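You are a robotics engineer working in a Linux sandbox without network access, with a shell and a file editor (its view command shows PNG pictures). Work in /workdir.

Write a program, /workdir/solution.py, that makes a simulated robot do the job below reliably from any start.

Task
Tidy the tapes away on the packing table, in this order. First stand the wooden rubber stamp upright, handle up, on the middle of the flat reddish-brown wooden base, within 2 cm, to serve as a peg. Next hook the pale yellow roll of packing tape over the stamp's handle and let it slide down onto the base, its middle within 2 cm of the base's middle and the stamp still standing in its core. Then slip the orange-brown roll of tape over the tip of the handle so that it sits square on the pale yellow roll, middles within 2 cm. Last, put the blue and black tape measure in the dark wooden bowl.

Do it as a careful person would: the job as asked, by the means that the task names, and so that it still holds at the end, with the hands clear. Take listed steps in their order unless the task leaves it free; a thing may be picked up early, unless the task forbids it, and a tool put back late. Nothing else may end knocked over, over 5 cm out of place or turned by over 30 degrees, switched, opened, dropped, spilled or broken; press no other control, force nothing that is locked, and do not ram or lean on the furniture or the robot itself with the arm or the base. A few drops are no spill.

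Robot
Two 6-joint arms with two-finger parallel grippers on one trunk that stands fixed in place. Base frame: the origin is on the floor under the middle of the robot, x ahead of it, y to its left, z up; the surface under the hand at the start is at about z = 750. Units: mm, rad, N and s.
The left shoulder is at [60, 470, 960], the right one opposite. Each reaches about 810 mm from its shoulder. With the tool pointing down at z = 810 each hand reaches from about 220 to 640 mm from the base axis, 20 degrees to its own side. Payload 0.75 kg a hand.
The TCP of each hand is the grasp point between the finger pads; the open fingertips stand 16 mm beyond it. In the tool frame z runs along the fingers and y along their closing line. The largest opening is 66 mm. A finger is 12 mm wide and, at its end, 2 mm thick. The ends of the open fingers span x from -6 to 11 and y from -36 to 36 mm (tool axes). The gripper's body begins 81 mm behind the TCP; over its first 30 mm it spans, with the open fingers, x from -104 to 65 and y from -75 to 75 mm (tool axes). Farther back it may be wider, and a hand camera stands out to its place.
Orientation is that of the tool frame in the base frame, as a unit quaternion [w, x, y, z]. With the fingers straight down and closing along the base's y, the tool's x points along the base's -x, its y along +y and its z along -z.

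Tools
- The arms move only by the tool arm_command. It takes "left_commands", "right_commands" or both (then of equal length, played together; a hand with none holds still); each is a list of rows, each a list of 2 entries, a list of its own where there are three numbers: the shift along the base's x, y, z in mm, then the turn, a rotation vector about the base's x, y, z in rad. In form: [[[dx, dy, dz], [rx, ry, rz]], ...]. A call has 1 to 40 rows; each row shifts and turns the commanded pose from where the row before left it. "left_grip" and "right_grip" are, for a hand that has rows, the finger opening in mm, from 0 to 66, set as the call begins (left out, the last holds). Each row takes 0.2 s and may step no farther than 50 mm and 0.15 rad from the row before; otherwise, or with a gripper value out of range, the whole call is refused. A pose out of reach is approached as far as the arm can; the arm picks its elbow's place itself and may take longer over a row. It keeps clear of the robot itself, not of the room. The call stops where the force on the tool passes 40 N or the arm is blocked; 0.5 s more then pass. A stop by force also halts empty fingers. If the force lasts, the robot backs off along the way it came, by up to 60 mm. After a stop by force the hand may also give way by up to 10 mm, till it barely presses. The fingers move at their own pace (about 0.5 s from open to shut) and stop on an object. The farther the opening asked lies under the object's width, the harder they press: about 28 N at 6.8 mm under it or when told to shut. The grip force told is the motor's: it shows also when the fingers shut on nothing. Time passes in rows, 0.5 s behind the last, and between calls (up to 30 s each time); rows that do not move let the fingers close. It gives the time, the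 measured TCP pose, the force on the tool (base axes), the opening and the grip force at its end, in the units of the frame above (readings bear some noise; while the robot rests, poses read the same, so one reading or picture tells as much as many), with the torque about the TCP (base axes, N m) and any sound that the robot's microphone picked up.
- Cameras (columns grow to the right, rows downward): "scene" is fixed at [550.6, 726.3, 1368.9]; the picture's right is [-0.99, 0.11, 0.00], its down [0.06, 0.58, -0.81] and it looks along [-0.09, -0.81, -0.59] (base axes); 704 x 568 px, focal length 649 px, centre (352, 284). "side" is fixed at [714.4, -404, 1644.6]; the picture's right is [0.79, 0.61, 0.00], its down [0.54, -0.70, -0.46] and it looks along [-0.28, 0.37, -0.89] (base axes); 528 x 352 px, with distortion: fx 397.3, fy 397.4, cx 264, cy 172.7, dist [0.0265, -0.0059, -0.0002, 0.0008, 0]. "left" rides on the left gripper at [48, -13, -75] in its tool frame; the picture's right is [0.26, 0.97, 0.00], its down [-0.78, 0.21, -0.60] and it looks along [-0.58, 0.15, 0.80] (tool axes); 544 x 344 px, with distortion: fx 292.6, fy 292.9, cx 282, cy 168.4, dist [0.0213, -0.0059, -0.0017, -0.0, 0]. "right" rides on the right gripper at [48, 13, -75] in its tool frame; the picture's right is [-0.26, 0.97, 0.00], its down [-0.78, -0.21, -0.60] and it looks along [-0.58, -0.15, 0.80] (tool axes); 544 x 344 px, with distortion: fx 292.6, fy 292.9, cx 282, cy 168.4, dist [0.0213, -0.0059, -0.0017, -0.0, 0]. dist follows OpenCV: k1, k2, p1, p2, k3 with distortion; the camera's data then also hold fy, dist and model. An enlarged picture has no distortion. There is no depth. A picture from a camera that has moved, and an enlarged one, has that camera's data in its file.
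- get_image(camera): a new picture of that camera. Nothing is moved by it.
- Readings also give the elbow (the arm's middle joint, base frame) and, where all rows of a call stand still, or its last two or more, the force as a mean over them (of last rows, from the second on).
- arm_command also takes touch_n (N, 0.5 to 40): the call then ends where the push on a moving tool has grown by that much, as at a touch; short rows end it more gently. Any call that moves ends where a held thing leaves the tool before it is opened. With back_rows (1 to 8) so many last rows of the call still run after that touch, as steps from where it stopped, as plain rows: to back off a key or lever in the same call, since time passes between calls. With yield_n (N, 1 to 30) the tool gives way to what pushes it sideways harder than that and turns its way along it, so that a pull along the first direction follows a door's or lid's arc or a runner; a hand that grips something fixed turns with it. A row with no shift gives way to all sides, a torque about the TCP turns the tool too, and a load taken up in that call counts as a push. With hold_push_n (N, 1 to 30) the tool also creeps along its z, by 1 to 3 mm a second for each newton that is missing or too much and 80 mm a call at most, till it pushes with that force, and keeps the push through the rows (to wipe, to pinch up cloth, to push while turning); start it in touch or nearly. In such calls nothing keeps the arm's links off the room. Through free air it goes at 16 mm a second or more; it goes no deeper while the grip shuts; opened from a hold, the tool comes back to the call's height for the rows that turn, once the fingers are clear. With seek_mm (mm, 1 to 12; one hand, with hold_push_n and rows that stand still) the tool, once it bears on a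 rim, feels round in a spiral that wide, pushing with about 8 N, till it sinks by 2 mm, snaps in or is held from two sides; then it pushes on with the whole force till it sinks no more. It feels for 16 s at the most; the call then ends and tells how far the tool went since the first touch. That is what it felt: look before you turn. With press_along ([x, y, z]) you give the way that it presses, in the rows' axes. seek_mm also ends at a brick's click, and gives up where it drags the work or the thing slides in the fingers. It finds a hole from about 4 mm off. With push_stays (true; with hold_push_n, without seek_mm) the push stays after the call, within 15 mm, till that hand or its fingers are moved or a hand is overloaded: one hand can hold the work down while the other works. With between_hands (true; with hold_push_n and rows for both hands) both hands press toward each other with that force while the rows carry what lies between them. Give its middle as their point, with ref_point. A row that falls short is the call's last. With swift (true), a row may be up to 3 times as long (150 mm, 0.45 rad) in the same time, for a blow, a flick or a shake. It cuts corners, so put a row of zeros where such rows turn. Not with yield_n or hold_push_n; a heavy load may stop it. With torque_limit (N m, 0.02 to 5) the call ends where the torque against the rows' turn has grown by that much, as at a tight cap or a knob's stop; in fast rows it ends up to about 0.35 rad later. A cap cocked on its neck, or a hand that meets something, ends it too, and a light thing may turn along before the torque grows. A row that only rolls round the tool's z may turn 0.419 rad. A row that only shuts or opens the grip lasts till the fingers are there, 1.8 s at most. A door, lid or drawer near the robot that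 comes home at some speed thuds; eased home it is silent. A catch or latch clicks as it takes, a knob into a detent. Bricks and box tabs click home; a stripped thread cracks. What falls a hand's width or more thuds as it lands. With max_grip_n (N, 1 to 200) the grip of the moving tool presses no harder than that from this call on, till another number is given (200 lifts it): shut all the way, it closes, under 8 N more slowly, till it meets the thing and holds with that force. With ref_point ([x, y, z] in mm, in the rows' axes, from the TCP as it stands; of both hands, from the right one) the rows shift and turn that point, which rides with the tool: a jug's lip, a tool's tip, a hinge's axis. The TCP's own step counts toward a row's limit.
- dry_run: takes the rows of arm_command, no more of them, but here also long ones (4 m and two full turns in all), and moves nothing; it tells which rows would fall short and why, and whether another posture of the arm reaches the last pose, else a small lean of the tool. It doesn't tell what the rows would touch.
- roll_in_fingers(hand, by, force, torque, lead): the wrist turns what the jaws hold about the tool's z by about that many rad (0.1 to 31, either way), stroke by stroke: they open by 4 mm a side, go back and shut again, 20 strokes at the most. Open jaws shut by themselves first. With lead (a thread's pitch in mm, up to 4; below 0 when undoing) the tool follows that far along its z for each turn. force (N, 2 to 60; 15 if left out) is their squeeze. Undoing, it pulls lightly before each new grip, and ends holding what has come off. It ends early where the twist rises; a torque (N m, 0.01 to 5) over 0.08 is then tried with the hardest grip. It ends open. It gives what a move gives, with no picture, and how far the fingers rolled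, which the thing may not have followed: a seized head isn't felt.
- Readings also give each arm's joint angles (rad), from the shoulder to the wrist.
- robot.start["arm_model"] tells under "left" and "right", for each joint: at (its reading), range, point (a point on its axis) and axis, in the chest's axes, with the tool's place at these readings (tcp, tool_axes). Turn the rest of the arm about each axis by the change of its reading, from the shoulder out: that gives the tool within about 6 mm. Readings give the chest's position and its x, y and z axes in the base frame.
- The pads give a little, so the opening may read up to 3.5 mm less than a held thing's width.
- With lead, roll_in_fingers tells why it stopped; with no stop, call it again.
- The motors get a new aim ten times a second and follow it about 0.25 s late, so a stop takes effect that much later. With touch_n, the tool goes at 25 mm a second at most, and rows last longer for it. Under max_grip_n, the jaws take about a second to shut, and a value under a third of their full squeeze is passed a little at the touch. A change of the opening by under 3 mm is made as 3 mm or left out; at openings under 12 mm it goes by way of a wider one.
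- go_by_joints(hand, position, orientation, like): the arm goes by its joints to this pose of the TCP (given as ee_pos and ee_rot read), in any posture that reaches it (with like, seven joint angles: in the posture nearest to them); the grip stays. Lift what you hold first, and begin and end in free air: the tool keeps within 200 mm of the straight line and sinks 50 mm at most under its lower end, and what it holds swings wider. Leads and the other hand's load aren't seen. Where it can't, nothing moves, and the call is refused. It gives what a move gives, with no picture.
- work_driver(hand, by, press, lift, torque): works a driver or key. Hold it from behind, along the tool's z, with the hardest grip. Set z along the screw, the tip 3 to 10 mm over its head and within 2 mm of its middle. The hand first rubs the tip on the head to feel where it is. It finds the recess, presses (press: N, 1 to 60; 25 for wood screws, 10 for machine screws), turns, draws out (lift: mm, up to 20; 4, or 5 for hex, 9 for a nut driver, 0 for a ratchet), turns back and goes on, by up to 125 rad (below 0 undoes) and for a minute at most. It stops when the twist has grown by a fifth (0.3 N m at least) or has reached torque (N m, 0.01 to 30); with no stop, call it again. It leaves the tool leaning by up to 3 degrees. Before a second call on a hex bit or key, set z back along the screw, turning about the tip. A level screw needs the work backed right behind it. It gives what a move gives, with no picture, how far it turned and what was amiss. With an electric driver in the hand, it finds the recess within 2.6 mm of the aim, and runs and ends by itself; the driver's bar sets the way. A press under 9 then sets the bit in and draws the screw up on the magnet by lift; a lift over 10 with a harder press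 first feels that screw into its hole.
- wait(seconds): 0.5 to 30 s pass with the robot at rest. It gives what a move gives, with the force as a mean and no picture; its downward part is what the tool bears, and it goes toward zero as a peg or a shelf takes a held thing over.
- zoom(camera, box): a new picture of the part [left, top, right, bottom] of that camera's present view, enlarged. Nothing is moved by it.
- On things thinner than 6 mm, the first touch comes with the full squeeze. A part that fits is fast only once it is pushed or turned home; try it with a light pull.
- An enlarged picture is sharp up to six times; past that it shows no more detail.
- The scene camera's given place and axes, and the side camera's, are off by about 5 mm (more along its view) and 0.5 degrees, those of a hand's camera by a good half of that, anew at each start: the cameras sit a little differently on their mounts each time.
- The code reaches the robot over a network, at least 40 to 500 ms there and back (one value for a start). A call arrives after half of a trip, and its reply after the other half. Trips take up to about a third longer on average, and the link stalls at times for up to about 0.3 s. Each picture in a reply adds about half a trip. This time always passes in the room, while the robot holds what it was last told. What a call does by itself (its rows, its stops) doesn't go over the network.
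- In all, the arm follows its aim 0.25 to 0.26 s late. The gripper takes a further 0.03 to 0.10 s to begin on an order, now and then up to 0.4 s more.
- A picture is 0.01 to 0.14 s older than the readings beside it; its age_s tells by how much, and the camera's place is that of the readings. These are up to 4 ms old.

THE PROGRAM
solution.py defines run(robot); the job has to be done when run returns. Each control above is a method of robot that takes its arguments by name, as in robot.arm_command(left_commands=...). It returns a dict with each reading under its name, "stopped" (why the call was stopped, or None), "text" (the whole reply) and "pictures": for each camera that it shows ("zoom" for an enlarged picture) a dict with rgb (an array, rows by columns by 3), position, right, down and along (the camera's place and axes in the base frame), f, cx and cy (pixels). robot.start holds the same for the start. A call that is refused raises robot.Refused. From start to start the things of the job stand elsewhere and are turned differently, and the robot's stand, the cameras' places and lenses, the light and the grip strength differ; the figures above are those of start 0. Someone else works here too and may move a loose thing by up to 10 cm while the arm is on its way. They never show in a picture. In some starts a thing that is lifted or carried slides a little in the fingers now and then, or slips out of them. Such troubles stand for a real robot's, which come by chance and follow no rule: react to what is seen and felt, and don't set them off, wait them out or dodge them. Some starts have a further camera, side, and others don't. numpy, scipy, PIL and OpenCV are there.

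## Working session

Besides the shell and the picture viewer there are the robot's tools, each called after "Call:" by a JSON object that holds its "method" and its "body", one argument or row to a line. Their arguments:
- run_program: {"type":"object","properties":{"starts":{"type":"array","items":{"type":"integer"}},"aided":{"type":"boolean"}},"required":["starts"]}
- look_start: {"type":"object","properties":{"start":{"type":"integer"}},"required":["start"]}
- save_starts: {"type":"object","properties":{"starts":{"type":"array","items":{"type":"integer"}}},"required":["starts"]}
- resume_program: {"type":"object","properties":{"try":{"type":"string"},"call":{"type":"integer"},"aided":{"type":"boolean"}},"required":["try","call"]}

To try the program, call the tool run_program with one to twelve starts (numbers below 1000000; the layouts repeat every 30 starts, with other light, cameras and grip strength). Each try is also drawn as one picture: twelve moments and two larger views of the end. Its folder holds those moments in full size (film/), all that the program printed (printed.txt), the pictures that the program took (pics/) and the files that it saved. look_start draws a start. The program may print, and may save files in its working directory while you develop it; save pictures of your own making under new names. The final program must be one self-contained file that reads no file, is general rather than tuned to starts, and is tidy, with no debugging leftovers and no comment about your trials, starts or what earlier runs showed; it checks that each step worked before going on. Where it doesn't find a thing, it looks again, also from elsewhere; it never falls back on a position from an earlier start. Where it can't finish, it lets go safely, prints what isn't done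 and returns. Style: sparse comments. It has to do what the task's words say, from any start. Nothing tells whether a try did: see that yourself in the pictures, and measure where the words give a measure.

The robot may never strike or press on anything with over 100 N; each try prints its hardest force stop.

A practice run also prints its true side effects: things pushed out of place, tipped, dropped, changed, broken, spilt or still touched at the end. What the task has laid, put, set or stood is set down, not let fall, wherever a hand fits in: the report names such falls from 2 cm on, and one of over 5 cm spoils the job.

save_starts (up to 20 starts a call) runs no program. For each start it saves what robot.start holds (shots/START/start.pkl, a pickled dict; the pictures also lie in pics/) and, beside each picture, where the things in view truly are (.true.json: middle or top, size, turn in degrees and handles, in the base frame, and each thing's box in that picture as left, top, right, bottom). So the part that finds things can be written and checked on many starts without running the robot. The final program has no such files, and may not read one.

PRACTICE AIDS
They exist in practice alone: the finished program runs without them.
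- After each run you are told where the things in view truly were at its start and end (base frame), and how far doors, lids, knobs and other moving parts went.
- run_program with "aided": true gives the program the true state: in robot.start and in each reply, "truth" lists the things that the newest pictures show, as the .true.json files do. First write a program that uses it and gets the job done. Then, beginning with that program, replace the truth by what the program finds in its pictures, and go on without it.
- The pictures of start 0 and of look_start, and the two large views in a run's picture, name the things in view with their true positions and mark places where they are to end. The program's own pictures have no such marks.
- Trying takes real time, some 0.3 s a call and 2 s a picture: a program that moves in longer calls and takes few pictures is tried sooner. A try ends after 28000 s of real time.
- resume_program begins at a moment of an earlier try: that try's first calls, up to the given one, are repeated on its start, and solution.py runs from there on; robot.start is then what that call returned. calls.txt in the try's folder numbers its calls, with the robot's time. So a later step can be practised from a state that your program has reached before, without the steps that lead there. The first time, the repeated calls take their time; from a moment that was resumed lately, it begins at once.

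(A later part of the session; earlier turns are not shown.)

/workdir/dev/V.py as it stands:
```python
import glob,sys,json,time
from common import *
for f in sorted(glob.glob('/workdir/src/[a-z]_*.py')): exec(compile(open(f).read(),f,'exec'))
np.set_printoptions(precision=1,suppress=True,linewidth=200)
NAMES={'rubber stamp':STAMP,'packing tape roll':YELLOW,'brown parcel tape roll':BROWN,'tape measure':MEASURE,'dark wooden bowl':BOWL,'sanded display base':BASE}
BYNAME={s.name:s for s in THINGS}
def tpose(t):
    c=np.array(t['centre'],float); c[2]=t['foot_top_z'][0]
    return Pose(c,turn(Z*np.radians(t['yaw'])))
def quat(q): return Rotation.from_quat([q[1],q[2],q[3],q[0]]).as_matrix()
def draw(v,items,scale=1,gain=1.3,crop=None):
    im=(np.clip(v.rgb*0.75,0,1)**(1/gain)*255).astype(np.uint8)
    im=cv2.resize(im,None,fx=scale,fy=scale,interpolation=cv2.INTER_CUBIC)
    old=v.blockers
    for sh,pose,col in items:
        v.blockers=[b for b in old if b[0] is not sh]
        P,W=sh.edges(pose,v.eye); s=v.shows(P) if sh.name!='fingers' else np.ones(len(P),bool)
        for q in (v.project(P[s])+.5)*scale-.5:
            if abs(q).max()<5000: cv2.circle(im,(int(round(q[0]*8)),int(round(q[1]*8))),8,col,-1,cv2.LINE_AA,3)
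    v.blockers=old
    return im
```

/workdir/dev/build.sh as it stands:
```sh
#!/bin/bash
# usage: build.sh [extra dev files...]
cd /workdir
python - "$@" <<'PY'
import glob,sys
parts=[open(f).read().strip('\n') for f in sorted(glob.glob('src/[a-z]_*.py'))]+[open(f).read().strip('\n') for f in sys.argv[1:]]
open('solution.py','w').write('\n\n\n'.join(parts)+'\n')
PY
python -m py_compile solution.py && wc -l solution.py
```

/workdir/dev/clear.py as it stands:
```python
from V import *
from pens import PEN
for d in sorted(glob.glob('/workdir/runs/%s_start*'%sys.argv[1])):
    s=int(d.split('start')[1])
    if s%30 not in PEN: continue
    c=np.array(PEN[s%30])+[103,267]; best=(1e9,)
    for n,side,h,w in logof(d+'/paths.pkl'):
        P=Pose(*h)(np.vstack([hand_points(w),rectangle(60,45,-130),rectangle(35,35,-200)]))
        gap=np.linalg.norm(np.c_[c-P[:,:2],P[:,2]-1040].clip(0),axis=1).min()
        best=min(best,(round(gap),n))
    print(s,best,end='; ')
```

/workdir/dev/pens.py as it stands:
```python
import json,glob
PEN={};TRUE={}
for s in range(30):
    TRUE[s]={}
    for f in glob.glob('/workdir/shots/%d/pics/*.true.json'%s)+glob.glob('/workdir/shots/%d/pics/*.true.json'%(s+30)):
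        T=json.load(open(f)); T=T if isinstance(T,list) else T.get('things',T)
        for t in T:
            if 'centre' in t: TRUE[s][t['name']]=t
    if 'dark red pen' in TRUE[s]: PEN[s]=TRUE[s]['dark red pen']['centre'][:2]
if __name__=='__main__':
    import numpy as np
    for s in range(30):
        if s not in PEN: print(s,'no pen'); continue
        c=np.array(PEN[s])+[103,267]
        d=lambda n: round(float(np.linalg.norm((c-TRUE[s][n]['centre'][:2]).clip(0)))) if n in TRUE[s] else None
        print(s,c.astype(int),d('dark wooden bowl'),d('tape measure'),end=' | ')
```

```bash
cd /workdir; cat src/g_job.py; cat dev/x_debug.py
```

```text
# ---------------------------------------------------------------- the job

STEPS = {STAMP: 'stand the stamp on the base', YELLOW: 'hook the yellow roll over the stamp',
         BROWN: 'set the brown roll on the yellow one', MEASURE: 'put the tape measure in the bowl'}
LOOKOUTS = (260, 400), (260, 280), (260, 160), (260, 20), (400, 80), (420, 240), (420, 420)
SEAT_ROOM = lathe([(r, z) for r in (15, 35, 52) for z in (10, 35, 70)], 24)


class Stuck(Exception):
    pass


def pile_under(shape):
    return [SEATS[shape][0]] + pile_under(SEATS[shape][0]) if shape in SEATS else []


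class Job:
    def __init__(self, robot):
        self.scene, self.troubles = Scene(robot), (Trouble, robot.Refused)
        self.arms = self.scene.arms
        self.arm, self.setbacks, self.checked = self.arms[0], 0, False
        self.searches, self.last_views = {}, {}
        self.scene.survey(THINGS, robot.start['pictures'])
        self.bare_spots = [pose.p for shape, pose in self.scene.items() if shape in SEATS]

    # -- what is to be done

    def carrier(self):
        return next((arm for arm in self.arms if arm.load), None)

    def seat(self, shape):
        support, height = SEATS[shape]
        return self.scene.last_seen[support] + height * Z

    def done(self, shape):
        if any(thing not in self.scene for thing in [shape] + pile_under(shape)):
            return False
        pose, seat = self.scene[shape], self.seat(shape)
        if shape is MEASURE:
            return apart(pose(shape.middle), seat) < 30 and pose(shape.middle)[2] < seat[2] + 50
        centred = apart(pose.p, seat) < (11 if shape is STAMP else 14)
        if shape is STAMP and YELLOW in self.scene and apart(self.scene[YELLOW].p, pose.p) < 14:
            centred = max(apart(self.scene[YELLOW].p, seat), apart(pose.p, seat)) < 17
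        return centred and upright(pose, 0.1) and abs(pose.p[2] - seat[2]) < 8

    def errand(self):
        """The thing to move next, and whether it may go to its seat or has to make way."""
        for i, shape in enumerate(SEATS):
            if not self.done(shape):
                crowd = [other for other in list(SEATS)[i:] if other in self.scene
                         and other.distance(self.scene[other], SEAT_ROOM + self.seat(shape)).min() < 2]
                if set(crowd) <= {shape}:
                    return shape, True
                return max(crowd, key=lambda other: other.extent(self.scene[other])[0] + 8 * (other in ROLLS)), False
        return None, False

    def seats(self, shape, pose):
        foot, rest = self.seat(shape), Pose()
        if shape is MEASURE:
            # Held by one end, it goes in off centre to leave room for the fingers.
            foot, rest = self.scene[BOWL].p, in_bowl(shape, pose.R, 9 * flat(pose.R[:, 0]) * on_its_face(pose))
        return [(0, Pose(foot, turn(yaw * Z)) @ rest) for yaw in YAWS]

    def stopovers(self, shape, pose):
        """Free places on the table for the thing, each with the cost of taking it on from there."""
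        things = self.scene.others(shape)
        spots = [(np.hypot(x, y) / 40, np.array([max(spot[0] + x, 300), spot[1] + y, TABLE]))
                 for spot in self.bare_spots or [pose.p] for x in (-40, 0, 40) for y in (-80, -40, 0, 40, 80)]
        spots = sorted(((cost + crowding(SEAT_ROOM + spot + 5 * Z, things, 45) + apart(spot, pose.p) / 150, spot)
                        for cost, spot in spots), key=lambda option: option[0])
        towards = cheapest([(cost + apart(spot, self.seat(shape)) / 40, spot) for cost, spot in spots])[1]
        turns = [turn(yaw * Z) for yaw in YAWS[::2]]
        if not upright(pose, 1.0):
            turns += [R @ pose.R for R in turns]
        options = []
        for spot in spots[0][1], towards:
            for stop in (resting(shape, R, spot) for R in turns):
                onward = best_grasp(self.arms, shape, stop, self.seats(shape, stop), things)[0]
                options.append((onward / 2, stop))
        return options

    # -- moving about

    def travel(self, arm, goal, margin=110):
        self.arm, start = arm, arm.hand
        unknown = len(self.scene) + bool(arm.load) < len(THINGS)
        height = headroom(arm, [start] + arm.between(start, goal), self.scene.others(), margin, 28 + 60 * unknown)
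        if start.p[2] < height - 8:
            arm.move(start.shifted((height - start.p[2]) * Z))
        over = goal.shifted(max(height - goal.p[2], 0) * Z)
        path = arm.between(arm.hand, over)
        worst = max(path, key=partial(trespass, arm))
        if trespass(arm, worst) > max(trespass(arm, start), trespass(arm, over)) + 2:
            arm.move(worst.shifted(60 * unit(flat(arm.shoulder - worst.p))))
        arm.move(over)
        arm.settle(over, within=6, tries=1)
        if over.p[2] > goal.p[2] + 3:
            arm.move(goal)

    def park(self, *arms):
        for arm in arms:
            if np.linalg.norm(arm.hand.p - arm.home.p) > 50:
                self.travel(arm, arm.home)

    def take_turn(self, arm):
        self.park(*(other for other in self.arms if other is not arm))

    def view(self, arm, hand, above, shapes):
        self.travel(arm, viewpoint(arm, hand, shapes, self.scene, above))

    def check(self, arm, *shapes):
        """Look at the things; forget those that should be in plain view and are not."""
        shares = {shape: self.scene.share(arm, shape) for shape in shapes}
        found = self.scene.look(arm, *(shape for shape in shapes if shares[shape] > 0.18))
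        for shape in shapes:
            if shape in found:
                self.searches.pop(shape, None)
            elif shares[shape] > 0.28:
                del self.scene[shape]

    def confirm(self, arm, shape, within):
        """Go on only if the thing is still where it was."""
        before = self.scene[shape]
        self.check(arm, shape)
        if np.linalg.norm(twist(before, self.scene[shape], shape.middle)[:3]) > within:
            raise Trouble(f'the {shape.name} is not where it was')

    def find(self, shape):
        """Look for a thing in ever more thorough ways. After a false find, go on with the next way."""
        def from_here():
            return shape in self.scene.look(self.arm, shape)

        def from_afar():
            self.park(*self.arms)
            return self.scene.survey([shape])

        def from_above(arm, spot):
            self.take_turn(arm)
            self.travel(arm, Pose(spot, tool(bearing(spot - arm.shoulder) / 2)))
            return from_here()

        def underneath():
            for roll in BROWN, YELLOW:
                if shape is STAMP and roll in self.scene and apart(self.scene[roll].p, last) < 80 and not self.carrier():
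                    self.carry(roll, to_seat=False)
            return from_above(*spots[0])

        last = self.scene.last_seen.get(shape, 600 * X + 200 * Y)
        spots = [(arm, np.array([x, y * np.sign(arm.shoulder[1]), 990])) for arm in self.arms for x, y in LOOKOUTS]
        spots.sort(key=lambda option: apart(option[1] + 120 * X, last))
        ways = [partial(from_above, *spot) for spot in spots]
        ways = [from_here, ways[0], from_afar, ways[1], underneath] + ways[2:]
        if not any(way() for way in self.searches.setdefault(shape, iter(2 * ways))):
            raise Stuck(f'the {shape.name} is nowhere to be seen')

    # -- handling

    def pick(self, shape, seats):
        """Take the thing so that it can go to one of the seats; False if no grasp will do."""
        scene = self.scene
        _, arm, grasp = best_grasp(self.arms, shape, scene[shape], seats, scene.others(shape))
        if not grasp:
            return False
        self.take_turn(arm)
        arm.grip(OPEN)
        hand = scene[shape] @ grasp.hand
        self.view(arm, hand, 85, [shape])
        self.confirm(arm, shape, 35)
        pose = scene[shape]
        grasp = best_grasp([arm], shape, pose, seats, scene.others(shape), hand)[2]
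        if not grasp:
            raise Trouble(f'the {shape.name} lies otherwise than it seemed')
        entry = pose.R @ grasp.entry
        hand = (pose @ grasp.hand).shifted(entry)
        back = pose.up if shape in ROLLS else unit(Z - hand.R[:, 1] * hand.R[2, 1])
        back = back * (np.max((pose(shape.corners) - hand.p) @ back) + 30)
        arm.grip(grasp.opening)
        self.travel(arm, hand.shifted(back), margin=15)
        self.confirm(arm, shape, 12)
        hand = hand.shifted(twist(pose, scene[shape], shape.middle)[:3])
        arm.settle(hand.shifted(back), within=5)
        if arm.lower(hand, pace=15) > 9:
            raise Trouble(f'the fingers came down on something at the {shape.name}')
        if entry.any():
            arm.move(hand.shifted(-entry), pace=8)
        arm.settle(hand.shifted(-entry), within=3, tries=1)
        arm.grip(0)
        if abs(arm.width - grasp.width) > 6:
            raise Trouble(f'the fingers did not close on the {shape.name}')
        hold = arm.hand.inv() @ scene.pop(shape)
        # Closing draws the thing between the pads, and turns a roll square to them.
        drawn = (grasp.hand.inv()(shape.middle) - hold(shape.middle)) * (X + Y if shape in ROLLS else Y)
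        arm.load, arm.hold, self.setbacks = shape, hold.shifted(drawn), 0
        arm.move(arm.hand.shifted(30 * Z), pace=15)
        scene.look(arm)
        return True

    def hook(self, arm, seat):
        """Bring the roll down tilted. Its low side passes the stamp's block with room to spare and
        then closes in on it, which leaves the high side the whole play of the core."""
        def goal(along, ahead, height, tip):
            foot = self.scene[STAMP].p + ahead * along + height * Z
            return Pose(foot, seat.R).turned(turn(tip * np.cross(Z, along)), foot + 31 * along) @ arm.hold.inv()

        finger = unit(flat((seat @ arm.hold.inv()).p - seat.p))
        ends = [way * unit(flat(self.scene[STAMP].R[:, 0])) for way in (1, -1)]
        along = min(ends, key=lambda end: arm.strain(goal(end, 0, 8, 0.25)) + 8 * max(-end @ finger, 0) ** 2)
        if arm.lower(goal(along, 4, 32, 0.25), pace=15) > 9:
            raise Trouble('the yellow roll came down on the handle')
        before = self.scene[STAMP]
        self.scene.look(arm, STAMP)
        if apart(before.p, self.scene[STAMP].p) > 10 or not upright(self.scene[STAMP]):
            raise Trouble('the stamp has been pushed aside')
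        arm.settle(goal(along, 4, 28, 0.25), within=3)
        arm.lower(goal(along, 4, 8, 0.25), pace=8)
        arm.settle(goal(along, 4, 8, 0.25), within=3, tries=1)
        arm.move(goal(along, -2, 8, 0.25), goal(along, -4, 6, 0), pace=8)
        return Pose(self.scene[STAMP].p - 2 * along, seat.R)

    def place(self, arm, seats, support=None):
        """Set the load down on one of the seats, which go with the support; False if none can be reached."""
        shape, scene = arm.load, self.scene
        seat = best_seat(arm, arm.hold, arm.width, seats, scene.others())[1]
        if not seat:
            return False
        # The arm gives a little outward as it sets a thing down.
        seat = seat.shifted(2.5 * unit(flat(arm.shoulder - seat.p)) * (shape is not YELLOW))
        anchor = support and scene[support]

        def goal(height):
            moved = scene[support].p - anchor.p if support else 0
            return seat.shifted(moved + height * Z) @ arm.hold.inv()

        if support:
            self.view(arm, goal(0), 40, [support])
            self.confirm(arm, support, 30)
        over = headroom(arm, [goal(0)], scene.others(), 15, 18) - goal(0).p[2]
        self.travel(arm, goal(over), margin=15 if support else 110)
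        if support:
            self.confirm(arm, support, 12)
        else:
            scene.look(arm)
        arm.settle(goal(over), within=4)
        if support is STAMP:
            seat, anchor = self.hook(arm, seat), scene[STAMP]
        else:
            if arm.lower(goal(10), pace=12) > 9:
                raise Trouble(f'the {shape.name} came down on something')
            scene.look(arm)
            arm.settle(goal(10), within=3, tries=1)
        for depth in 6, 11, 16:
            if arm.lower(goal(-depth), pace=8) > 4:
                break
        short = arm.hand.p[2] - goal(0).p[2]
        if short > (15 if shape is MEASURE else 9):
            raise Trouble(f'the {shape.name} did not go all the way down')
        hand = arm.hand
        scene.put(shape, Pose(flat((hand @ arm.hold).p) + seat.p * Z, seat.R), 6, shape is MEASURE or not upright(seat))
        arm.load = None
        arm.grip(arm.width + 9)
        arm.move(arm.hand.shifted(55 * Z), pace=12)
        self.last_views[shape] = arm, hand
        self.inspect(shape)
        return True

    def inspect(self, shape):
        arm, hand = self.last_views[shape]
        shapes = [thing for thing in [shape] + pile_under(shape)
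                  if thing in self.scene and apart(self.scene[thing].p, hand.p) < 100]
        self.take_turn(arm)
        arm.grip(OPEN)
        self.view(arm, hand, 70, shapes)
        self.check(arm, *shapes[:2])

    def recover(self):
        arm = self.arm
        if arm.load and arm.width < SHUT:
            self.scene.last_seen[arm.load], arm.load = arm.hand.p, None
        if not arm.load and arm.width < OPEN - 2:
            arm.grip(arm.width + 12)
        low = headroom(arm, [arm.hand], self.scene.others(), 30, 40) - arm.hand.p[2]
        if low > 5:
            arm.move(arm.hand.shifted(low * Z), pace=15)

    def carry(self, shape, to_seat):
        """Take the thing to its seat, or else to a free place from which it can go on later."""
        scene, stops = self.scene, None
        if not self.carrier():
            pose = scene[shape]
            if not (to_seat and (shape not in ROLLS or upright(pose, 0.4)) and self.pick(shape, self.seats(shape, pose))):
                stops = self.stopovers(shape, pose)
                if not self.pick(shape, stops):
                    del scene[shape]
                    raise Trouble(f'the {shape.name} cannot be grasped as it seems to lie')
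        arm = self.carrier()
        self.take_turn(arm)
        held = arm.hand @ arm.hold
        # With a roll held far aslant, the camera would look past its seat.
        to_seat &= arm.load is shape and self.setbacks < 4 and (shape not in ROLLS or angle(arm.hold.up, -Z) < 0.85)
        if not (to_seat and self.place(arm, self.seats(shape, held), SEATS[shape][0])
                or self.place(arm, stops or self.stopovers(arm.load, held))):
            raise Stuck(f'there is no place for the {arm.load.name}')

    def withdraw(self):
        """Set down what is still held, at worst on what lies below, and take the hands away."""
        with suppress(*self.troubles):
            self.recover()
        for arm in self.arms:
            with suppress(*self.troubles):
                if arm.load:
                    self.place(arm, self.stopovers(arm.load, arm.hand @ arm.hold))
            with suppress(*self.troubles):
                while arm.load and arm.lower(arm.hand.shifted(-12 * Z), pace=8) < 5:
                    pass
            with suppress(*self.troubles):
                self.arm, arm.load = arm, None
                self.recover()
                self.park(arm)

    # -- the whole

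    def step(self):
        """Make one move toward the end; True once there is none left to make."""
        for shape in THINGS:
            if shape not in self.scene and all(arm.load is not shape for arm in self.arms):
                self.find(shape)
        shape, clear = self.errand()
        if not shape:
            return self.finish()
        self.checked = False
        self.carry(shape, clear)
        return False

    def finish(self):
        """With the hands clear, let a fixed camera check all; where it doubts, look closely once more."""
        self.park(*self.arms)
        if self.checked:
            return True
        self.checked = True
        doubtful = {MEASURE if shape in (MEASURE, BOWL) else BROWN for shape in self.scene.unconfirmed()}
        for shape in doubtful & set(self.last_views):
            self.inspect(shape)
        return not doubtful

    def work(self):
        troubled = False
        for _ in range(40):
            try:
                if troubled:
                    self.recover()
                troubled = False
                if self.step():
                    return
            except self.troubles as trouble:
                print(f'Trying again: {trouble}.')
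                troubled, self.setbacks = True, self.setbacks + 1
        raise Stuck('too much has gone wrong')


def run(robot):
    job = Job(robot)
    try:
        job.work()
    except Stuck as reason:
        print(f'Giving up: {reason}.')
        job.withdraw()
    left = [step for shape, step in STEPS.items() if not job.done(shape)]
    print('Not done: ' + '; '.join(left) + '.' if left else 'All done.')
import pickle as _pk, traceback as _tb, time as _time
_NAMES={'rubber stamp':'stamp','packing tape roll':'yellow roll','brown parcel tape roll':'brown roll','tape measure':'tape measure','dark wooden bowl':'bowl','sanded display base':'base'}
_SPY=None
class _Spy:
    def __init__(s,robot):
        s._r=robot; s.start=robot.start; s.Refused=robot.Refused; s.n=0; s.out=open('log.txt','w'); s.truth={}; s.pics=[]; s.last=robot.start; s.pic=None; s.held=None; s.notes=[]
        s._truth(robot.start)
    def say(s,*a): print('%03d'%s.n,*a,file=s.out,flush=True)
    def _truth(s,r):
        for t in r.get('truth') or []:
            if t['name'] in _NAMES and 'centre' in t:
                n=_NAMES[t['name']]; old=s.truth.get(n); s.truth[n]=t
                if old and (np.linalg.norm(np.array(old['centre'])-t['centre'])>1.5 or abs(old['tilt']-t['tilt'])>1): s.say('TRUE',n[:5],[int(c) for c in t['centre']],'yaw',int(t['yaw']),'tilt',t['tilt'],'foot',int(t['foot_top_z'][0]))
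    def __getattr__(s,name):
        f=getattr(s._r,name)
        def g(**k):
            r=f(**k); s.n+=1
            if 't' in r: s.last=r
            if name=='arm_command':
                side='left' if 'left_commands' in k else 'right'; rows=np.array(k[side+'_commands'])
                s.say('mv',side[0],len(rows),rows[:,0].sum(0).round(0).astype(int),'->',np.array(r[side+'_ee_pos']),'F',np.round(r[side+'_force']).astype(int),'w',r[side+'_grip_width'],r['stopped'] or '',*[l for l in r['text'].split('\n') if 'sound' in l or 'heard' in l or 'short' in l])
            if r.get('pictures'): s.pic=list(r['pictures'].values())[0]
            s._truth(r)
            return r
        return g
def _wrap(cls,name,after=None,before=None,quiet=False):
    f=getattr(cls,name)
    def g(self,*a,**k):
        spy=_SPY; r=None
        if not quiet: spy.say(name.upper(),*[getattr(x,'name',getattr(x,'side','')) for x in a if hasattr(x,'name') or hasattr(x,'side')])
        pre=before(self,*a) if before else None
        try:
            r=f(self,*a,**k); return r
        except (Trouble,Stuck) as e:
            if not hasattr(e,'told'): spy.say('TROUBLE',e); e.told=1
            raise
        finally:
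            if after: after(self,spy,r,pre,*a)
    setattr(cls,name,g)
def _tup(p): return (p.p.copy(),p.R.copy())
def _state(sc,arm=None,*wanted):
    d=dict(world={s.name:_tup(p) for s,p in sc.items()},slack={s.name:v for s,v in sc.slack.items()},askew=[s.name for s in sc.askew])
    if isinstance(arm,Arm): d.update(side=arm.side,reading=_tup(arm.reading),offset=arm.offset.copy(),tilt=arm.tilt.copy(),doubt=arm.doubt.copy(),mount=_tup(arm.mount),mount_score=arm.mount_score,width=arm.width,load=arm.load and arm.load.name,hold=arm.load and _tup(arm.hold),wanted=[s.name for s in wanted])
    return d
def _after_look(sc,spy,found,pre,arm,*a):
    found=found or {}
    txt=' '.join('%s%s %.2f/%.2f/%.2f'%(s.name[:5],'~' if s in sc.askew else '',g.outline,g.colour,g.in_view) for s,g in found.items())
    miss=' '.join('NO-'+s.name[:5] for s in a if s not in found)
    spy.say('#%d'%len(spy.pics),txt,miss,'| dtilt',np.degrees(arm.tilt-pre['tilt']),'doff',arm.offset-pre['offset'])
    if arm.load:
        P=arm.hand@arm.hold; h=spy.held
        txt='load %s d %s tilt %.1f %.2f/%.2f/%.2f'%(arm.hold(arm.load.middle),arm.hold(arm.load.middle)-Pose(*pre['hold'])(arm.load.middle),np.degrees(angle(P.up,Z)),h.outline,h.colour,h.in_view)
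        sup=SEATS[arm.load][0]
        if set(pile_under(arm.load))&set(found) and sup in sc and sup.name in spy.truth and arm.load.name in spy.truth:
            est=P(arm.load.middle)-sc[sup](sup.middle); tru=np.array(spy.truth[arm.load.name]['centre'])-spy.truth[sup.name]['centre']
            txt+=' REL dist %.0f err %s true tilt %d'%(apart(est,0*Z),(est-tru)@turn(bearing(arm.hand.R[:,1])*Z),spy.truth[arm.load.name]['tilt'])
        spy.say(txt)
    spy.pics.append(dict(n=spy.n,pic=spy.pic,pre=pre,side=arm.side,cam=_tup(arm.hand@arm.mount),hand=_tup(arm.hand),width=arm.width,world={s.name:_tup(p) for s,p in sc.items()},found=[s.name for s in found],load=(arm.load.name,_tup(arm.hand@arm.hold)) if arm.load else None,truth=dict(spy.truth)))
def _world(sc): return ['%s%s %s'%(s.name[:5],'~%.0f'%np.degrees(angle(p.up,Z)) if s in sc.askew else '',p(s.middle).round(0).astype(int)) for s,p in sc.items()]
def _after_survey(sc,spy,r,pre,*a):
    spy.say('#%d world'%len(spy.pics),*_world(sc),'missing',[s.name for s in a[0] if s not in sc])
    pic=a[1]['scene'] if len(a)>1 else spy.pic
    spy.pics.append(dict(n=spy.n,pic=pic,pre=pre,side=None,cam=_tup(Camera(pic).pose),hand=_tup(Pose()),width=None,world={s.name:_tup(p) for s,p in sc.items()},found=[s.name for s in a[0] if s in sc],load=None,truth=dict(spy.truth)))
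def _after_load(arm,spy,r,*a): spy.held=r
_wrap(Scene,'look',_after_look,_state,True); _wrap(Scene,'survey',_after_survey,_state,True); _wrap(Arm,'inspect_load',_after_load,None,True)
_wrap(Scene,'hunt',lambda sc,spy,r,pre,view,s,*a: spy.n and spy.say('hunt',s.name[:5],r,*[w for w in _world(sc) if w.startswith(s.name[:5])]),None,True)
_wrap(Job,'inspect',lambda job,spy,*a: spy.say('world',*_world(job.scene)))
for _n in ('pick','place','hook','recover','finish','stopovers'): _wrap(Job,_n)
_wrap(Job,'step',quiet=True); _wrap(Job,'find'); _wrap(Job,'withdraw')
_PATHS=[]
_between=Arm.between; _move=Arm.move
def _logged_move(arm,*hands,**k):
    a=arm.hand
    for b in hands:
        _PATHS.extend((_SPY.n+1,arm.side,_tup(p),arm.width) for p in arm.between(a,b)); a=b
    return _move(arm,*hands,**k)
Arm.move=_logged_move
_run=run
def run(robot):
    global _SPY
    np.set_printoptions(precision=1,suppress=True,linewidth=200)
    _SPY=spy=_Spy(robot); t0=_time.process_time()
    try: _run(spy)
    except Exception: spy.say(_tb.format_exc()); print('CRASH',_tb.format_exc().strip().split('\n')[-1][-150:])
    spy.say('cpu %.0f'%(_time.process_time()-t0))
    _pk.dump(spy.pics,open('log.pkl','wb')); _pk.dump(_PATHS,open('paths.pkl','wb'))
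```

```bash
cd /workdir/dev; cat t25.py; OMP_NUM_THREADS=1 timeout 550 python t25.py 2>&1 | tail -45
```

```text
from J import *
for s in range(30):
    T=json.load(open(glob.glob('/workdir/shots/%d/pics/*scene.true.json'%s)[0])); T=T if isinstance(T,list) else T.get('things',T)
    W={NAMES[t['name']]:tpose(t) for t in T if t['name'] in NAMES and 'centre' in t}
    if len(W)<6: print(s,'incomplete'); continue
    j=mkjob(W); sc=j.scene; out=[]
    for sh in SEATS:
        S=j.seats(sh,sc[sh]); c,a,g=best_grasp(j.arms,sh,sc[sh],S,sc.others(sh))
        if not g: out.append('%s NONE'%sh.name[:2]); sc.put(sh,S[0][1],1.5); continue
        c2,seat=best_seat(a,g.hand.inv(),g.width,S,sc.others(sh))
        R=lambda h: np.linalg.norm(h.p-200*h.up-a.shoulder)/606
        h1,h2=sc[sh]@g.hand,seat@g.hand
        out.append('%s%s %4.1f+%4.1f l%2.0f r%.2f/%.2f'%(sh.name[:2],a.side[0].upper(),c-c2,c2,np.degrees(angle(h1.up,-Z)),R(h1),max(R(h2),R(h2.shifted(70*Z)))))
        sc.put(sh,seat,1.5)
    print('%2d'%s,W[BASE].p[:2].astype(int),' | '.join(out),flush=True)
 0 [428 -77] stR  0.5+ 0.0 l20 r0.75/0.82 | yeR  0.1+ 2.0 l10 r0.69/0.84 | brL  0.7+ 0.4 l34 r0.83/0.92 | taL  1.8+ 4.9 l46 r0.74/0.96
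 1 [407 -30] stR  0.2+ 0.1 l10 r0.60/0.90 | yeR  0.1+ 2.0 l10 r0.66/0.87 | brL  0.3+ 0.2 l20 r0.74/0.91 | taL  0.2+ 0.8 l27 r0.71/0.89
 2 [332  77] stR  0.7+ 0.0 l27 r0.53/0.89 | yeR  0.3+ 2.7 l20 r0.70/0.90 | brL  0.1+ 0.0 l 0 r0.58/0.83 | taL  2.4+ 0.5 l20 r0.60/0.91
 3 [365  40] stR  0.4+ 0.1 l20 r0.53/0.90 | yeR  0.0+ 2.3 l10 r0.77/0.91 | brL  0.0+ 0.0 l 0 r0.67/0.88 | taL  0.0+ 0.1 l10 r0.53/0.74
 4 [429 -21] stR  0.4+ 0.0 l20 r0.54/0.88 | yeR  0.1+ 2.0 l10 r0.70/0.89 | brL  0.5+ 0.0 l27 r0.86/0.88 | taL  0.0+ 0.4 l10 r0.75/0.87
 5 [473 -58] stR  0.3+ 0.0 l20 r0.61/0.88 | yeR  0.1+ 2.1 l10 r0.72/0.90 | brR  0.8+ 0.2 l34 r0.89/0.88 | taL  0.1+ 0.2 l10 r0.54/0.83
 6 [394 -91] stR  0.1+ 0.0 l10 r0.75/0.82 | yeR  0.1+ 2.0 l10 r0.76/0.80 | brL  0.7+ 0.2 l34 r0.84/0.91 | taL  1.2+ 0.7 l34 r0.88/0.92
 7 [473  24] stR  0.7+ 0.2 l34 r0.86/0.91 | yeR  0.3+ 4.5 l20 r0.69/0.95 | brL  0.3+ 0.2 l20 r0.72/0.91 | taL  0.7+ 0.2 l27 r0.67/0.89
8 incomplete
 9 [422 -95] stR  0.0+ 0.1 l 0 r0.70/0.90 | yeR  0.2+ 2.0 l10 r0.64/0.83 | brR  0.0+ 0.0 l10 r0.87/0.85 | taL  0.0+ 0.0 l 0 r0.59/0.78
10 [411  -6] stR  0.3+ 0.0 l20 r0.68/0.88 | yeR  0.1+ 2.0 l10 r0.72/0.89 | brL  0.3+ 0.0 l20 r0.75/0.88 | taL  0.2+ 0.4 l20 r0.53/0.86
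11 [425 -20] stR  0.3+ 0.0 l20 r0.68/0.88 | yeR  0.1+ 2.0 l10 r0.76/0.89 | brL  0.2+ 0.3 l20 r0.81/0.91 | taL  0.9+ 0.5 l10 r0.69/0.86
12 [436 -34] stR  0.4+ 0.0 l20 r0.60/0.87 | yeR  0.1+ 2.0 l10 r0.75/0.89 | brL  0.5+ 0.2 l27 r0.88/0.91 | taL  0.1+ 0.0 l 0 r0.59/0.79
13 [389  -8] stR  0.4+ 0.0 l20 r0.52/0.86 | yeR  0.1+ 2.0 l10 r0.77/0.88 | brL  0.3+ 0.0 l20 r0.73/0.88 | taL  0.1+ 0.5 l10 r0.47/0.82
14 [389 -95] stR  0.0+ 0.0 l 0 r0.63/0.86 | yeR  0.1+ 2.0 l10 r0.71/0.79 | brR  0.8+ 0.2 l27 r0.92/0.81 | taL  0.1+ 0.7 l20 r0.76/0.87
15 [308 -82] stR  0.0+ 0.0 l 0 r0.59/0.80 | yeR  0.1+ 2.0 l10 r0.69/0.76 | brL  0.3+ 0.2 l20 r0.75/0.90 | taL  0.2+ 0.4 l20 r0.61/0.88
16 [464 -45] stR  0.4+ 0.0 l20 r0.60/0.89 | yeR  0.1+ 2.1 l10 r0.73/0.90 | brL  0.7+ 0.2 l34 r0.83/0.91 | taL  0.1+ 0.7 l20 r0.85/0.86
17 [422   3] stR  0.3+ 0.1 l20 r0.71/0.90 | yeR  0.1+ 2.3 l10 r0.70/0.91 | brL  0.2+ 0.0 l20 r0.82/0.88 | taL  0.0+ 0.5 l10 r0.68/0.85
18 [379  44] stR  0.5+ 0.1 l27 r0.75/0.88 | yeR  0.1+ 2.7 l10 r0.70/0.93 | brL  0.0+ 0.0 l 0 r0.74/0.88 | taL  0.6+ 0.4 l20 r0.55/0.88
19 incomplete
20 incomplete
21 [351  56] stR  0.3+ 0.2 l20 r0.66/0.91 | yeR  0.1+ 2.5 l10 r0.72/0.92 | brL  0.0+ 0.0 l 0 r0.70/0.88 | taL  0.3+ 0.3 l10 r0.46/0.84
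22 [480  62] stR  1.0+ 0.8 l40 r0.80/0.92 | yeR  1.3+ 3.8 l46 r0.83/0.89 | brL  0.3+ 0.0 l20 r0.73/0.88 | taL  0.1+ 0.7 l20 r0.76/0.89
23 [357   2] stR  0.1+ 0.1 l10 r0.63/0.90 | yeR  0.1+ 2.0 l10 r0.72/0.88 | brL  0.0+ 0.1 l 0 r0.70/0.89 | taL  0.1+ 0.5 l20 r0.76/0.87
24 [466 -19] stR  0.6+ 0.1 l27 r0.67/0.89 | yeR  0.1+ 2.8 l10 r0.76/0.93 | brL  0.5+ 0.3 l27 r0.81/0.92 | taL  1.8+ 1.7 l40 r0.54/0.94
25 [415 -94] stR  0.1+ 0.0 l 0 r0.51/0.89 | yeR  0.1+ 2.0 l10 r0.71/0.85 | brL  1.0+ 0.4 l40 r0.90/0.90 | taL  0.1+ 0.5 l20 r0.78/0.87
26 [338  28] stR  0.4+ 0.0 l20 r0.52/0.86 | yeR  0.0+ 2.0 l10 r0.78/0.88 | brL  0.0+ 0.0 l 0 r0.77/0.88 | taL  0.5+ 0.4 l20 r0.68/0.87
27 [425 -53] stR  0.2+ 0.0 l20 r0.80/0.84 | yeR  0.1+ 2.0 l10 r0.69/0.87 | brR  0.3+ 0.1 l27 r0.88/0.86 | taL  1.1+ 0.4 l20 r0.71/0.87
28 [ 334 -104] stR  0.3+ 0.0 l 0 r0.44/0.80 | yeR  0.2+ 2.0 l10 r0.66/0.76 | brR  0.1+ 0.0 l10 r0.88/0.75 | taL  0.1+ 0.3 l10 r0.50/0.89
29 [412 -12] stR  0.4+ 0.0 l20 r0.50/0.87 | yeR  0.2+ 2.0 l10 r0.64/0.89 | brL  0.4+ 0.1 l20 r0.67/0.89 | taL  1.5+ 1.5 l34 r0.54/0.94
```

```bash
cd /workdir/dev; ./build.sh dev/x_debug.py; cat sum.sh lg.sh
```

```text
1533 solution.py
#!/bin/bash
# sum.sh run start : condensed story
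grep -v ' mv ' /workdir/runs/$1_start$2/log.txt | awk -v a=${3:-0} -v b=${4:-9999} '$1+0>=a && $1+0<=b' | sed -e 's/  */ /g' -e 's/\[ /[/g' | awk '/TRUE/{t=$0; next} /DROP|TROUB|PICK|PLACE|STOP|hunt|FIND|world|WITHD|Trace|cpu/{ if(t!="" && /DROP|TROUB|world|PLACE/){print t; t=""}; print}' | cut -c1-150
#!/bin/bash
# lg.sh run start from to [-v pattern]
awk -v a=${3:-0} -v b=${4:-9999} '$1+0>=a && $1+0<=b' /workdir/runs/$1_start$2/log.txt | sed -e 's/  */ /g' -e 's/\[ /[/g' | cut -c1-190
```

Call:
{"method": "run_program", "body": {
  "starts": [142,172,127,157,120,144,149,122],
  "aided": true
}}

```text
start 142: the program ran to its end; ended at 257 s after 130 calls; force stops 0; side effects: none; picture: runs/021_start142/film.png
truly, at the start (base frame, mm): rubber stamp middle [483.0, -356.0, 789.0], turned 90.0 degrees; sanded display base middle [480.0, 62.0, 760.0], turned 178.0 degrees; packing tape roll middle [365.0, -196.0, 774.0], turned 115.0 degrees; brown parcel tape roll middle [333.0, 155.0, 774.0], turned 138.0 degrees; tape measure middle [447.0, 417.0, 783.0], turned -169.0 degrees; wood bowl top [591.0, 248.0, 757.0], turned -78.0 degrees; dark wooden bowl middle [591.0, 248.0, 778.0], turned -78.0 degrees
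truly, at the end (base frame, mm): rubber stamp middle [477.0, 69.0, 809.0], turned 44.0 degrees; sanded display base middle [480.0, 62.0, 760.0], turned 178.0 degrees; packing tape roll middle [478.0, 68.0, 794.0], turned -13.0 degrees; brown parcel tape roll middle [476.0, 69.0, 842.0], turned -140.0 degrees; tape measure middle [593.0, 247.0, 801.0], turned 11.0 degrees; wood bowl top [593.0, 247.0, 757.0], turned -78.0 degrees
All done.

start 172: the program ran to its end; ended at 258 s after 124 calls; force stops 0; side effects: none; picture: runs/021_start172/film.png
truly, at the start (base frame, mm): rubber stamp middle [483.0, -356.0, 789.0], turned 90.0 degrees; sanded display base middle [480.0, 62.0, 760.0], turned 178.0 degrees; packing tape roll middle [365.0, -196.0, 774.0], turned 115.0 degrees; brown parcel tape roll middle [333.0, 155.0, 774.0], turned 138.0 degrees; tape measure middle [447.0, 417.0, 783.0], turned -169.0 degrees; wood bowl top [591.0, 248.0, 757.0], turned -78.0 degrees; dark wooden bowl middle [591.0, 248.0, 778.0], turned -78.0 degrees; dark red pen middle [627.0, 63.0, 757.0], turned 78.0 degrees
truly, at the end (base frame, mm): rubber stamp middle [483.0, 68.0, 809.0], turned -106.0 degrees; sanded display base middle [480.0, 62.0, 760.0], turned 178.0 degrees; packing tape roll middle [485.0, 67.0, 794.0], turned -14.0 degrees; brown parcel tape roll middle [485.0, 69.0, 842.0], turned -144.0 degrees; tape measure middle [590.0, 248.0, 801.0], turned 10.0 degrees; wood bowl top [591.0, 248.0, 757.0], turned -78.0 degrees
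All done.

start 127: the program ran to its end; ended at 264 s after 123 calls; force stops 0; side effects: none; picture: runs/021_start127/film.png
truly, at the start (base frame, mm): rubber stamp middle [453.0, -176.0, 789.0], turned 90.0 degrees; sanded display base middle [473.0, 24.0, 760.0], turned -179.0 degrees; packing tape roll middle [361.0, -232.0, 774.0], turned 102.0 degrees; brown parcel tape roll middle [335.0, 65.0, 774.0], turned -39.0 degrees; tape measure middle [343.0, 232.0, 783.0], turned 33.0 degrees; wood bowl top [591.0, 185.0, 757.0], turned -93.0 degrees; dark wooden bowl middle [591.0, 185.0, 778.0], turned -93.0 degrees; dark red pen middle [627.0, 13.0, 757.0], turned 78.0 degrees
truly, at the end (base frame, mm): rubber stamp middle [476.0, 22.0, 809.0], turned 179.0 degrees; sanded display base middle [473.0, 24.0, 760.0], turned -179.0 degrees; packing tape roll middle [479.0, 20.0, 794.0], turned -8.0 degrees; brown parcel tape roll middle [478.0, 21.0, 842.0], turned 33.0 degrees; tape measure middle [594.0, 186.0, 801.0], turned -174.0 degrees; wood bowl top [594.0, 186.0, 757.0], turned -96.0 degrees
All done.

start 157: the program ran to its end; ended at 260 s after 122 calls; force stops 0; side effects: none; picture: runs/021_start157/film.png
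truly, at the start (base frame, mm): rubber stamp middle [453.0, -176.0, 789.0], turned 90.0 degrees; sanded display base middle [473.0, 24.0, 760.0], turned -179.0 degrees; packing tape roll middle [361.0, -232.0, 774.0], turned 102.0 degrees; brown parcel tape roll middle [335.0, 65.0, 774.0], turned -39.0 degrees; tape measure middle [343.0, 232.0, 783.0], turned 33.0 degrees; wood bowl top [591.0, 185.0, 757.0], turned -93.0 degrees
truly, at the end (base frame, mm): rubber stamp middle [475.0, 32.0, 809.0], turned -166.0 degrees; sanded display base middle [473.0, 24.0, 760.0], turned -179.0 degrees; packing tape roll middle [478.0, 34.0, 794.0], turned 29.0 degrees; brown parcel tape roll middle [473.0, 36.0, 842.0], turned -75.0 degrees; tape measure middle [593.0, 185.0, 801.0], turned -25.0 degrees; wood bowl top [593.0, 184.0, 757.0], turned -93.0 degrees
All done.

start 120: the program ran to its end; ended at 251 s after 122 calls; force stops 0; side effects: none; picture: runs/021_start120/film.png
truly, at the start (base frame, mm): rubber stamp middle [542.0, -340.0, 789.0], turned 90.0 degrees; sanded display base middle [428.0, -77.0, 760.0], turned 45.0 degrees; packing tape roll middle [393.0, -251.0, 774.0], turned 14.0 degrees; brown parcel tape roll middle [408.0, 103.0, 774.0], turned -49.0 degrees; tape measure middle [402.0, 325.0, 783.0], turned 43.0 degrees; wood bowl top [689.0, 111.0, 757.0], turned -4.0 degrees; dark red pen middle [627.0, -37.0, 757.0], turned 78.0 degrees; dark wooden bowl middle [689.0, 111.0, 778.0], turned -4.0 degrees
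truly, at the end (base frame, mm): rubber stamp middle [429.0, -77.0, 809.0], turned 104.0 degrees; sanded display base middle [428.0, -77.0, 760.0], turned 45.0 degrees; packing tape roll middle [430.0, -74.0, 794.0], turned -25.0 degrees; brown parcel tape roll middle [426.0, -73.0, 842.0], turned -143.0 degrees; tape measure middle [693.0, 109.0, 801.0], turned 149.0 degrees; wood bowl top [693.0, 109.0, 757.0], turned -5.0 degrees
All done.

start 144: the program ran to its end; ended at 301 s after 154 calls; force stops 0; side effects: none; picture: runs/021_start144/film.png
truly, at the start (base frame, mm): rubber stamp middle [381.0, -255.0, 789.0], turned 90.0 degrees; sanded display base middle [466.0, -19.0, 760.0], turned 43.0 degrees; packing tape roll middle [489.0, -189.0, 774.0], turned 148.0 degrees; brown parcel tape roll middle [349.0, 150.0, 774.0], turned 20.0 degrees; tape measure middle [360.0, 411.0, 783.0], turned -102.0 degrees; wood bowl top [676.0, 157.0, 757.0], turned -69.0 degrees; dark red pen middle [627.0, 13.0, 757.0], turned 78.0 degrees; dark wooden bowl middle [676.0, 157.0, 778.0], turned -69.0 degrees
truly, at the end (base frame, mm): rubber stamp middle [466.0, -19.0, 809.0], turned 172.0 degrees; sanded display base middle [466.0, -19.0, 760.0], turned 43.0 degrees; packing tape roll middle [467.0, -19.0, 794.0], turned 144.0 degrees; brown parcel tape roll middle [469.0, -17.0, 842.0], turned 146.0 degrees; tape measure middle [677.0, 158.0, 801.0], turned -28.0 degrees; wood bowl top [677.0, 158.0, 757.0], turned -69.0 degrees
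Trying again: the right arm stopped in row 6 (right hand): the held thing left the tool; the commanded pose is now the measured one.
Trying again: the right arm stopped in row 5 (right hand): the held thing left the tool; the commanded pose is now the measured one.
All done.

start 149: the program ran to its end; ended at 249 s after 130 calls; force stops 0; side effects: none; picture: runs/021_start149/film.png
truly, at the start (base frame, mm): rubber stamp middle [339.0, -426.0, 789.0], turned 90.0 degrees; sanded display base middle [412.0, -12.0, 760.0], turned -63.0 degrees; packing tape roll middle [320.0, -248.0, 774.0], turned -40.0 degrees; brown parcel tape roll middle [319.0, 221.0, 774.0], turned -145.0 degrees; tape measure middle [341.0, 400.0, 783.0], turned 65.0 degrees; wood bowl top [664.0, 170.0, 757.0], turned -167.0 degrees; dark red pen middle [577.0, 13.0, 757.0], turned 78.0 degrees; dark wooden bowl middle [664.0, 170.0, 778.0], turned -167.0 degrees
truly, at the end (base frame, mm): rubber stamp middle [412.0, -11.0, 809.0], turned -150.0 degrees; sanded display base middle [412.0, -12.0, 760.0], turned -63.0 degrees; packing tape roll middle [411.0, -8.0, 794.0], turned -140.0 degrees; brown parcel tape roll middle [412.0, -4.0, 842.0], turned -56.0 degrees; tape measure middle [673.0, 172.0, 801.0], turned 155.0 degrees; carving wrapped in paper middle [624.0, -414.0, 766.0], turned 174.0 degrees
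All done.

start 122: the program ran to its end; ended at 223 s after 122 calls; force stops 0; side effects: none; picture: runs/021_start122/film.png
truly, at the start (base frame, mm): rubber stamp middle [310.0, -276.0, 789.0], turned 90.0 degrees; sanded display base middle [332.0, 77.0, 760.0], turned -54.0 degrees; packing tape roll middle [309.0, -151.0, 774.0], turned 25.0 degrees; brown parcel tape roll middle [343.0, 331.0, 774.0], turned -22.0 degrees; tape measure middle [489.0, 472.0, 783.0], turned -15.0 degrees; wood bowl top [629.0, 259.0, 757.0], turned 30.0 degrees; dark red pen middle [577.0, 113.0, 757.0], turned 78.0 degrees; dark wooden bowl middle [629.0, 259.0, 778.0], turned 30.0 degrees; carving wrapped in paper middle [625.0, -313.0, 766.0], turned 174.0 degrees
truly, at the end (base frame, mm): rubber stamp middle [332.0, 80.0, 809.0], turned -132.0 degrees; sanded display base middle [332.0, 77.0, 760.0], turned -54.0 degrees; packing tape roll middle [332.0, 81.0, 794.0], turned -77.0 degrees; brown parcel tape roll middle [333.0, 84.0, 842.0], turned -2.0 degrees; tape measure middle [629.0, 260.0, 801.0], turned -15.0 degrees; wood bowl top [629.0, 259.0, 757.0], turned 30.0 degrees
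All done.
```

```bash
cd /workdir/dev; ./sum.sh 021 144; echo; ./lg.sh 021 157 0 62 | grep -v ' mv ' | cut -c1-170; OMP_NUM_THREADS=1 python clear.py 021
```

```text
000 #0 world base [464 -29 760] bowl [678 145 778] stamp [372 -265 786] yello [485 -199 774] brown [350 141 774] tape [365 400 784] missing []
000 PICK stamp
011 TRUE stamp [379, -253, 816] yaw 90 tilt 1 foot 776
012 PLACE right base
024 TRUE stamp [462, -22, 809] yaw 172 tilt 0 foot 770
028 world base [462 -28 760] bowl [678 145 778] yello [484 -198 774] brown [347 141 774] tape [365 400 784] stamp [457 -30 809]
028 PICK yellow roll
039 TRUE yello [490, -188, 799] yaw 147 tilt 1 foot 774
040 PLACE right stamp
041 TRUE yello [505, -238, 774] yaw 145 tilt 0 foot 750
041 TROUBLE the right arm stopped in row 6 (right hand): the held thing left the tool; the commanded pose is now the measured one
042 FIND yellow roll
043 hunt yello 0.7326086064193317 yello [500 -250 774]
043 PICK yellow roll
053 TRUE yello [502, -240, 774] yaw 147 tilt 0 foot 750
053 TROUBLE the right arm stopped in row 5 (right hand): the held thing left the tool; the commanded pose is now the measured one
055 FIND yellow roll
056 hunt yello 0
059 hunt yello 0.7990227619481858 yello [494 -250 774]
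059 PICK yellow roll
070 TRUE yello [502, -240, 798] yaw 146 tilt 1 foot 773
071 PLACE right stamp
084 TRUE yello [467, -19, 794] yaw 144 tilt 0 foot 770
091 world base [461 -28 760] bowl [678 145 778] brown [347 141 774] tape [365 400 784] stamp [458 -29 809] yello [461 -29 794]
091 PICK brown roll
103 TRUE brown [352, 149, 805] yaw 17 tilt 1 foot 780
104 PLACE left yellow roll
115 TRUE brown [468, -17, 842] yaw 146 tilt 0 foot 818
122 world base [461 -29 760] bowl [678 145 778] tape [365 400 784] stamp [458 -29 809] yello [462 -29 794] brown [463 -28 842]
122 PICK tape measure
133 TRUE tape [359, 412, 812] yaw -102 tilt 1 foot 778
134 PLACE left bowl
142 hunt bowl 0 bowl [676 144 778]
152 hunt tape 0 tape ~2 [674 144 804]
146 TRUE tape [677, 158, 801] yaw -28 tilt 6 foot 764
152 world base [461 -29 760] bowl [677 144 778] stamp [458 -29 809] yello [462 -29 794] brown [463 -28 842] tape ~3 [673 144 805]
154 cpu 69

000 #0 world base [475 42 760] bowl [591 201 778] stamp [455 -156 786] yello [360 -233 774] brown [338 84 774] tape [342 229 784] missing []
000 PICK stamp
004 #1 stamp 0.85/0.95/1.00 yello 0.70/0.97/0.73 | dtilt [-2.1 -0.5 3.1] doff [-2.7 13.4 -1.1]
008 #2 stamp 0.98/0.91/0.33 yello 0.79/0.98/0.43 | dtilt [0.4 -0.2 -0.3] doff [4.5 -0. 0.9]
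011 TRUE stamp [453, -175, 818] yaw 90 tilt 0 foot 779
012 #3 yello 0.81/0.99/0.45 | dtilt [0. 0. -0.] doff [0.1 0.2 1.4]
012 load [16.7 -0.1 21.3] d [-0.4 -0.1 -0.7] tilt 0.6 0.85/0.65/0.63
012 PLACE right base
013 TRUE stamp [453, -174, 861] yaw 90 tilt 0 foot 822
014 TRUE stamp [312, 41, 854] yaw -167 tilt 2 foot 814
015 #4 base 0.97/0.97/0.84 brown 0.90/0.98/0.30 tape 0.78/0.86/0.58 | dtilt [-0.5 0.7 -0.2] doff [-2.1 2.4 -2.9]
015 load [16.8 -0.3 20.7] d [0.1 -0.2 -0.6] tilt 1.9 0.78/0.60/0.64 REL dist 164 err [-1.3 4.3 -1.1] true tilt 2
016 TRUE stamp [474, 27, 861] yaw -167 tilt 1 foot 822
017 TRUE stamp [473, 24, 825] yaw -167 tilt 1 foot 785
018 #5 base 0.94/1.00/0.20 | dtilt [0.1 -0.2 -0.1] doff [0.9 1.3 1.3]
018 load [17.3 -0.1 20.5] d [0.5 0.2 -0.2] tilt 1.2 0.77/0.75/0.64 REL dist 2 err [0.3 1.9 0.6] true tilt 1
019 TRUE stamp [473, 23, 817] yaw -167 tilt 1 foot 777
020 #6 base 0.96/1.00/0.22 | dtilt [-0. 0. -0.1] doff [0.2 0.6 0.1]
020 load [17.5 0. 20.2] d [0.2 0.1 -0.3] tilt 0.5 0.77/0.77/0.65 REL dist 2 err [0.4 1.5 -0.1] true tilt 1
021 TRUE stamp [474, 25, 810] yaw -166 tilt 1 foot 770
024 INSPECT stamp
027 #7 base 0.86/0.94/0.92 brown 0.91/0.94/0.36 stamp 0.73/0.86/1.00 | dtilt [-0.1 0.5 -0.6] doff [2.7 -2.2 -0.2]
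027 world base [477 37 760] bowl [591 201 778] yello [362 -225 774] brown [338 75 774] tape [342 239 784] stamp [477 38 809]
027 PICK yellow roll
031 #8 yello 0.82/0.99/0.89 | dtilt [-0.5 -0.5 1.1] doff [-2.2 -4.2 -4.4]
035 #9 yello 0.89/0.87/0.32 | dtilt [0. 0.4 -1.3] doff [-3.5 -5.2 -0.2]
038 TRUE yello [366, -231, 774] yaw 107 tilt 1 foot 750
039 TRUE yello [367, -231, 803] yaw 107 tilt 1 foot 778
040 #10 | dtilt [0. 0. 0.] doff [0. 0. 0.]
040 load [12.8 43.3 16.5] d [-0.9 -0.6 2.3] tilt 1.3 0.68/0.85/0.32
040 PLACE right stamp
041 TRUE yello [369, -228, 914] yaw 105 tilt 2 foot 888
042 TRUE yello [350, 14, 913] yaw 32 tilt 18 foot 869
043 TRUE yello [351, 18, 913] yaw 32 tilt 16 foot 871
044 #11 stamp 0.74/0.87/0.80 | dtilt [-0.1 -0.5 1.2] doff [3.1 5.8 2.8]
044 load [16.8 42.2 13.8] d [4. -1.2 -2.7] tilt 16.7 0.89/0.48/0.33 REL dist 125 err [-0.6 7.2 1. ] true tilt 16
045 TRUE yello [473, 31, 904] yaw 29 tilt 1 foot 878
046 TRUE yello [474, 31, 862] yaw 30 tilt 1 foot 837
047 #12 | dtilt [0. 0. 0.] doff [0. 0. 0.]
047 load [16.4 42.1 14.1] d [-0.3 -0.1 0.3] tilt 0.2 0.89/0.50/0.33
047 HOOK right
048 TRUE yello [462, 28, 829] yaw 30 tilt 13 foot 792
049 hunt stamp 0 stamp [477 37 809]
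049 #13 NO-stamp | dtilt [0. 0. 0.] doff [0. 0. 0.]
049 load [16.4 42.2 14. ] d [0. 0.1 -0. ] tilt 14.1 0.89/0.72/0.33
050 TRUE stamp [471, 27, 809] yaw -166 tilt 0 foot 770
050 TRUE yello [461, 29, 815] yaw 30 tilt 14 foot 777
052 TRUE yello [460, 27, 812] yaw 30 tilt 14 foot 775
053 TRUE stamp [473, 30, 809] yaw -166 tilt 0 foot 770
053 TRUE yello [477, 32, 798] yaw 29 tilt 1 foot 773
054 TRUE stamp [475, 32, 809] yaw -166 tilt 0 foot 770
054 TRUE yello [477, 34, 795] yaw 29 tilt 1 foot 770
057 INSPECT yellow roll
062 #14 base 0.86/0.99/0.57 stamp 0.79/0.74/0.51 yello 0.72/0.95/0.71 | dtilt [0.7 0.1 -0.6] doff [5.5 -2.4 -0. ]
062 world base [477 36 760] bowl [591 201 778] brown [338 75 774] tape [342 239 784] stamp [477 39 809] yello [479 42 794]
062 PICK brown roll
120 (57, 117); 122 (57, 112); 127 (102, 117); 142 (115, 127); 144 (74, 141); 149 (39, 118); 157 (105, 117); 172 (109, 121); 
```

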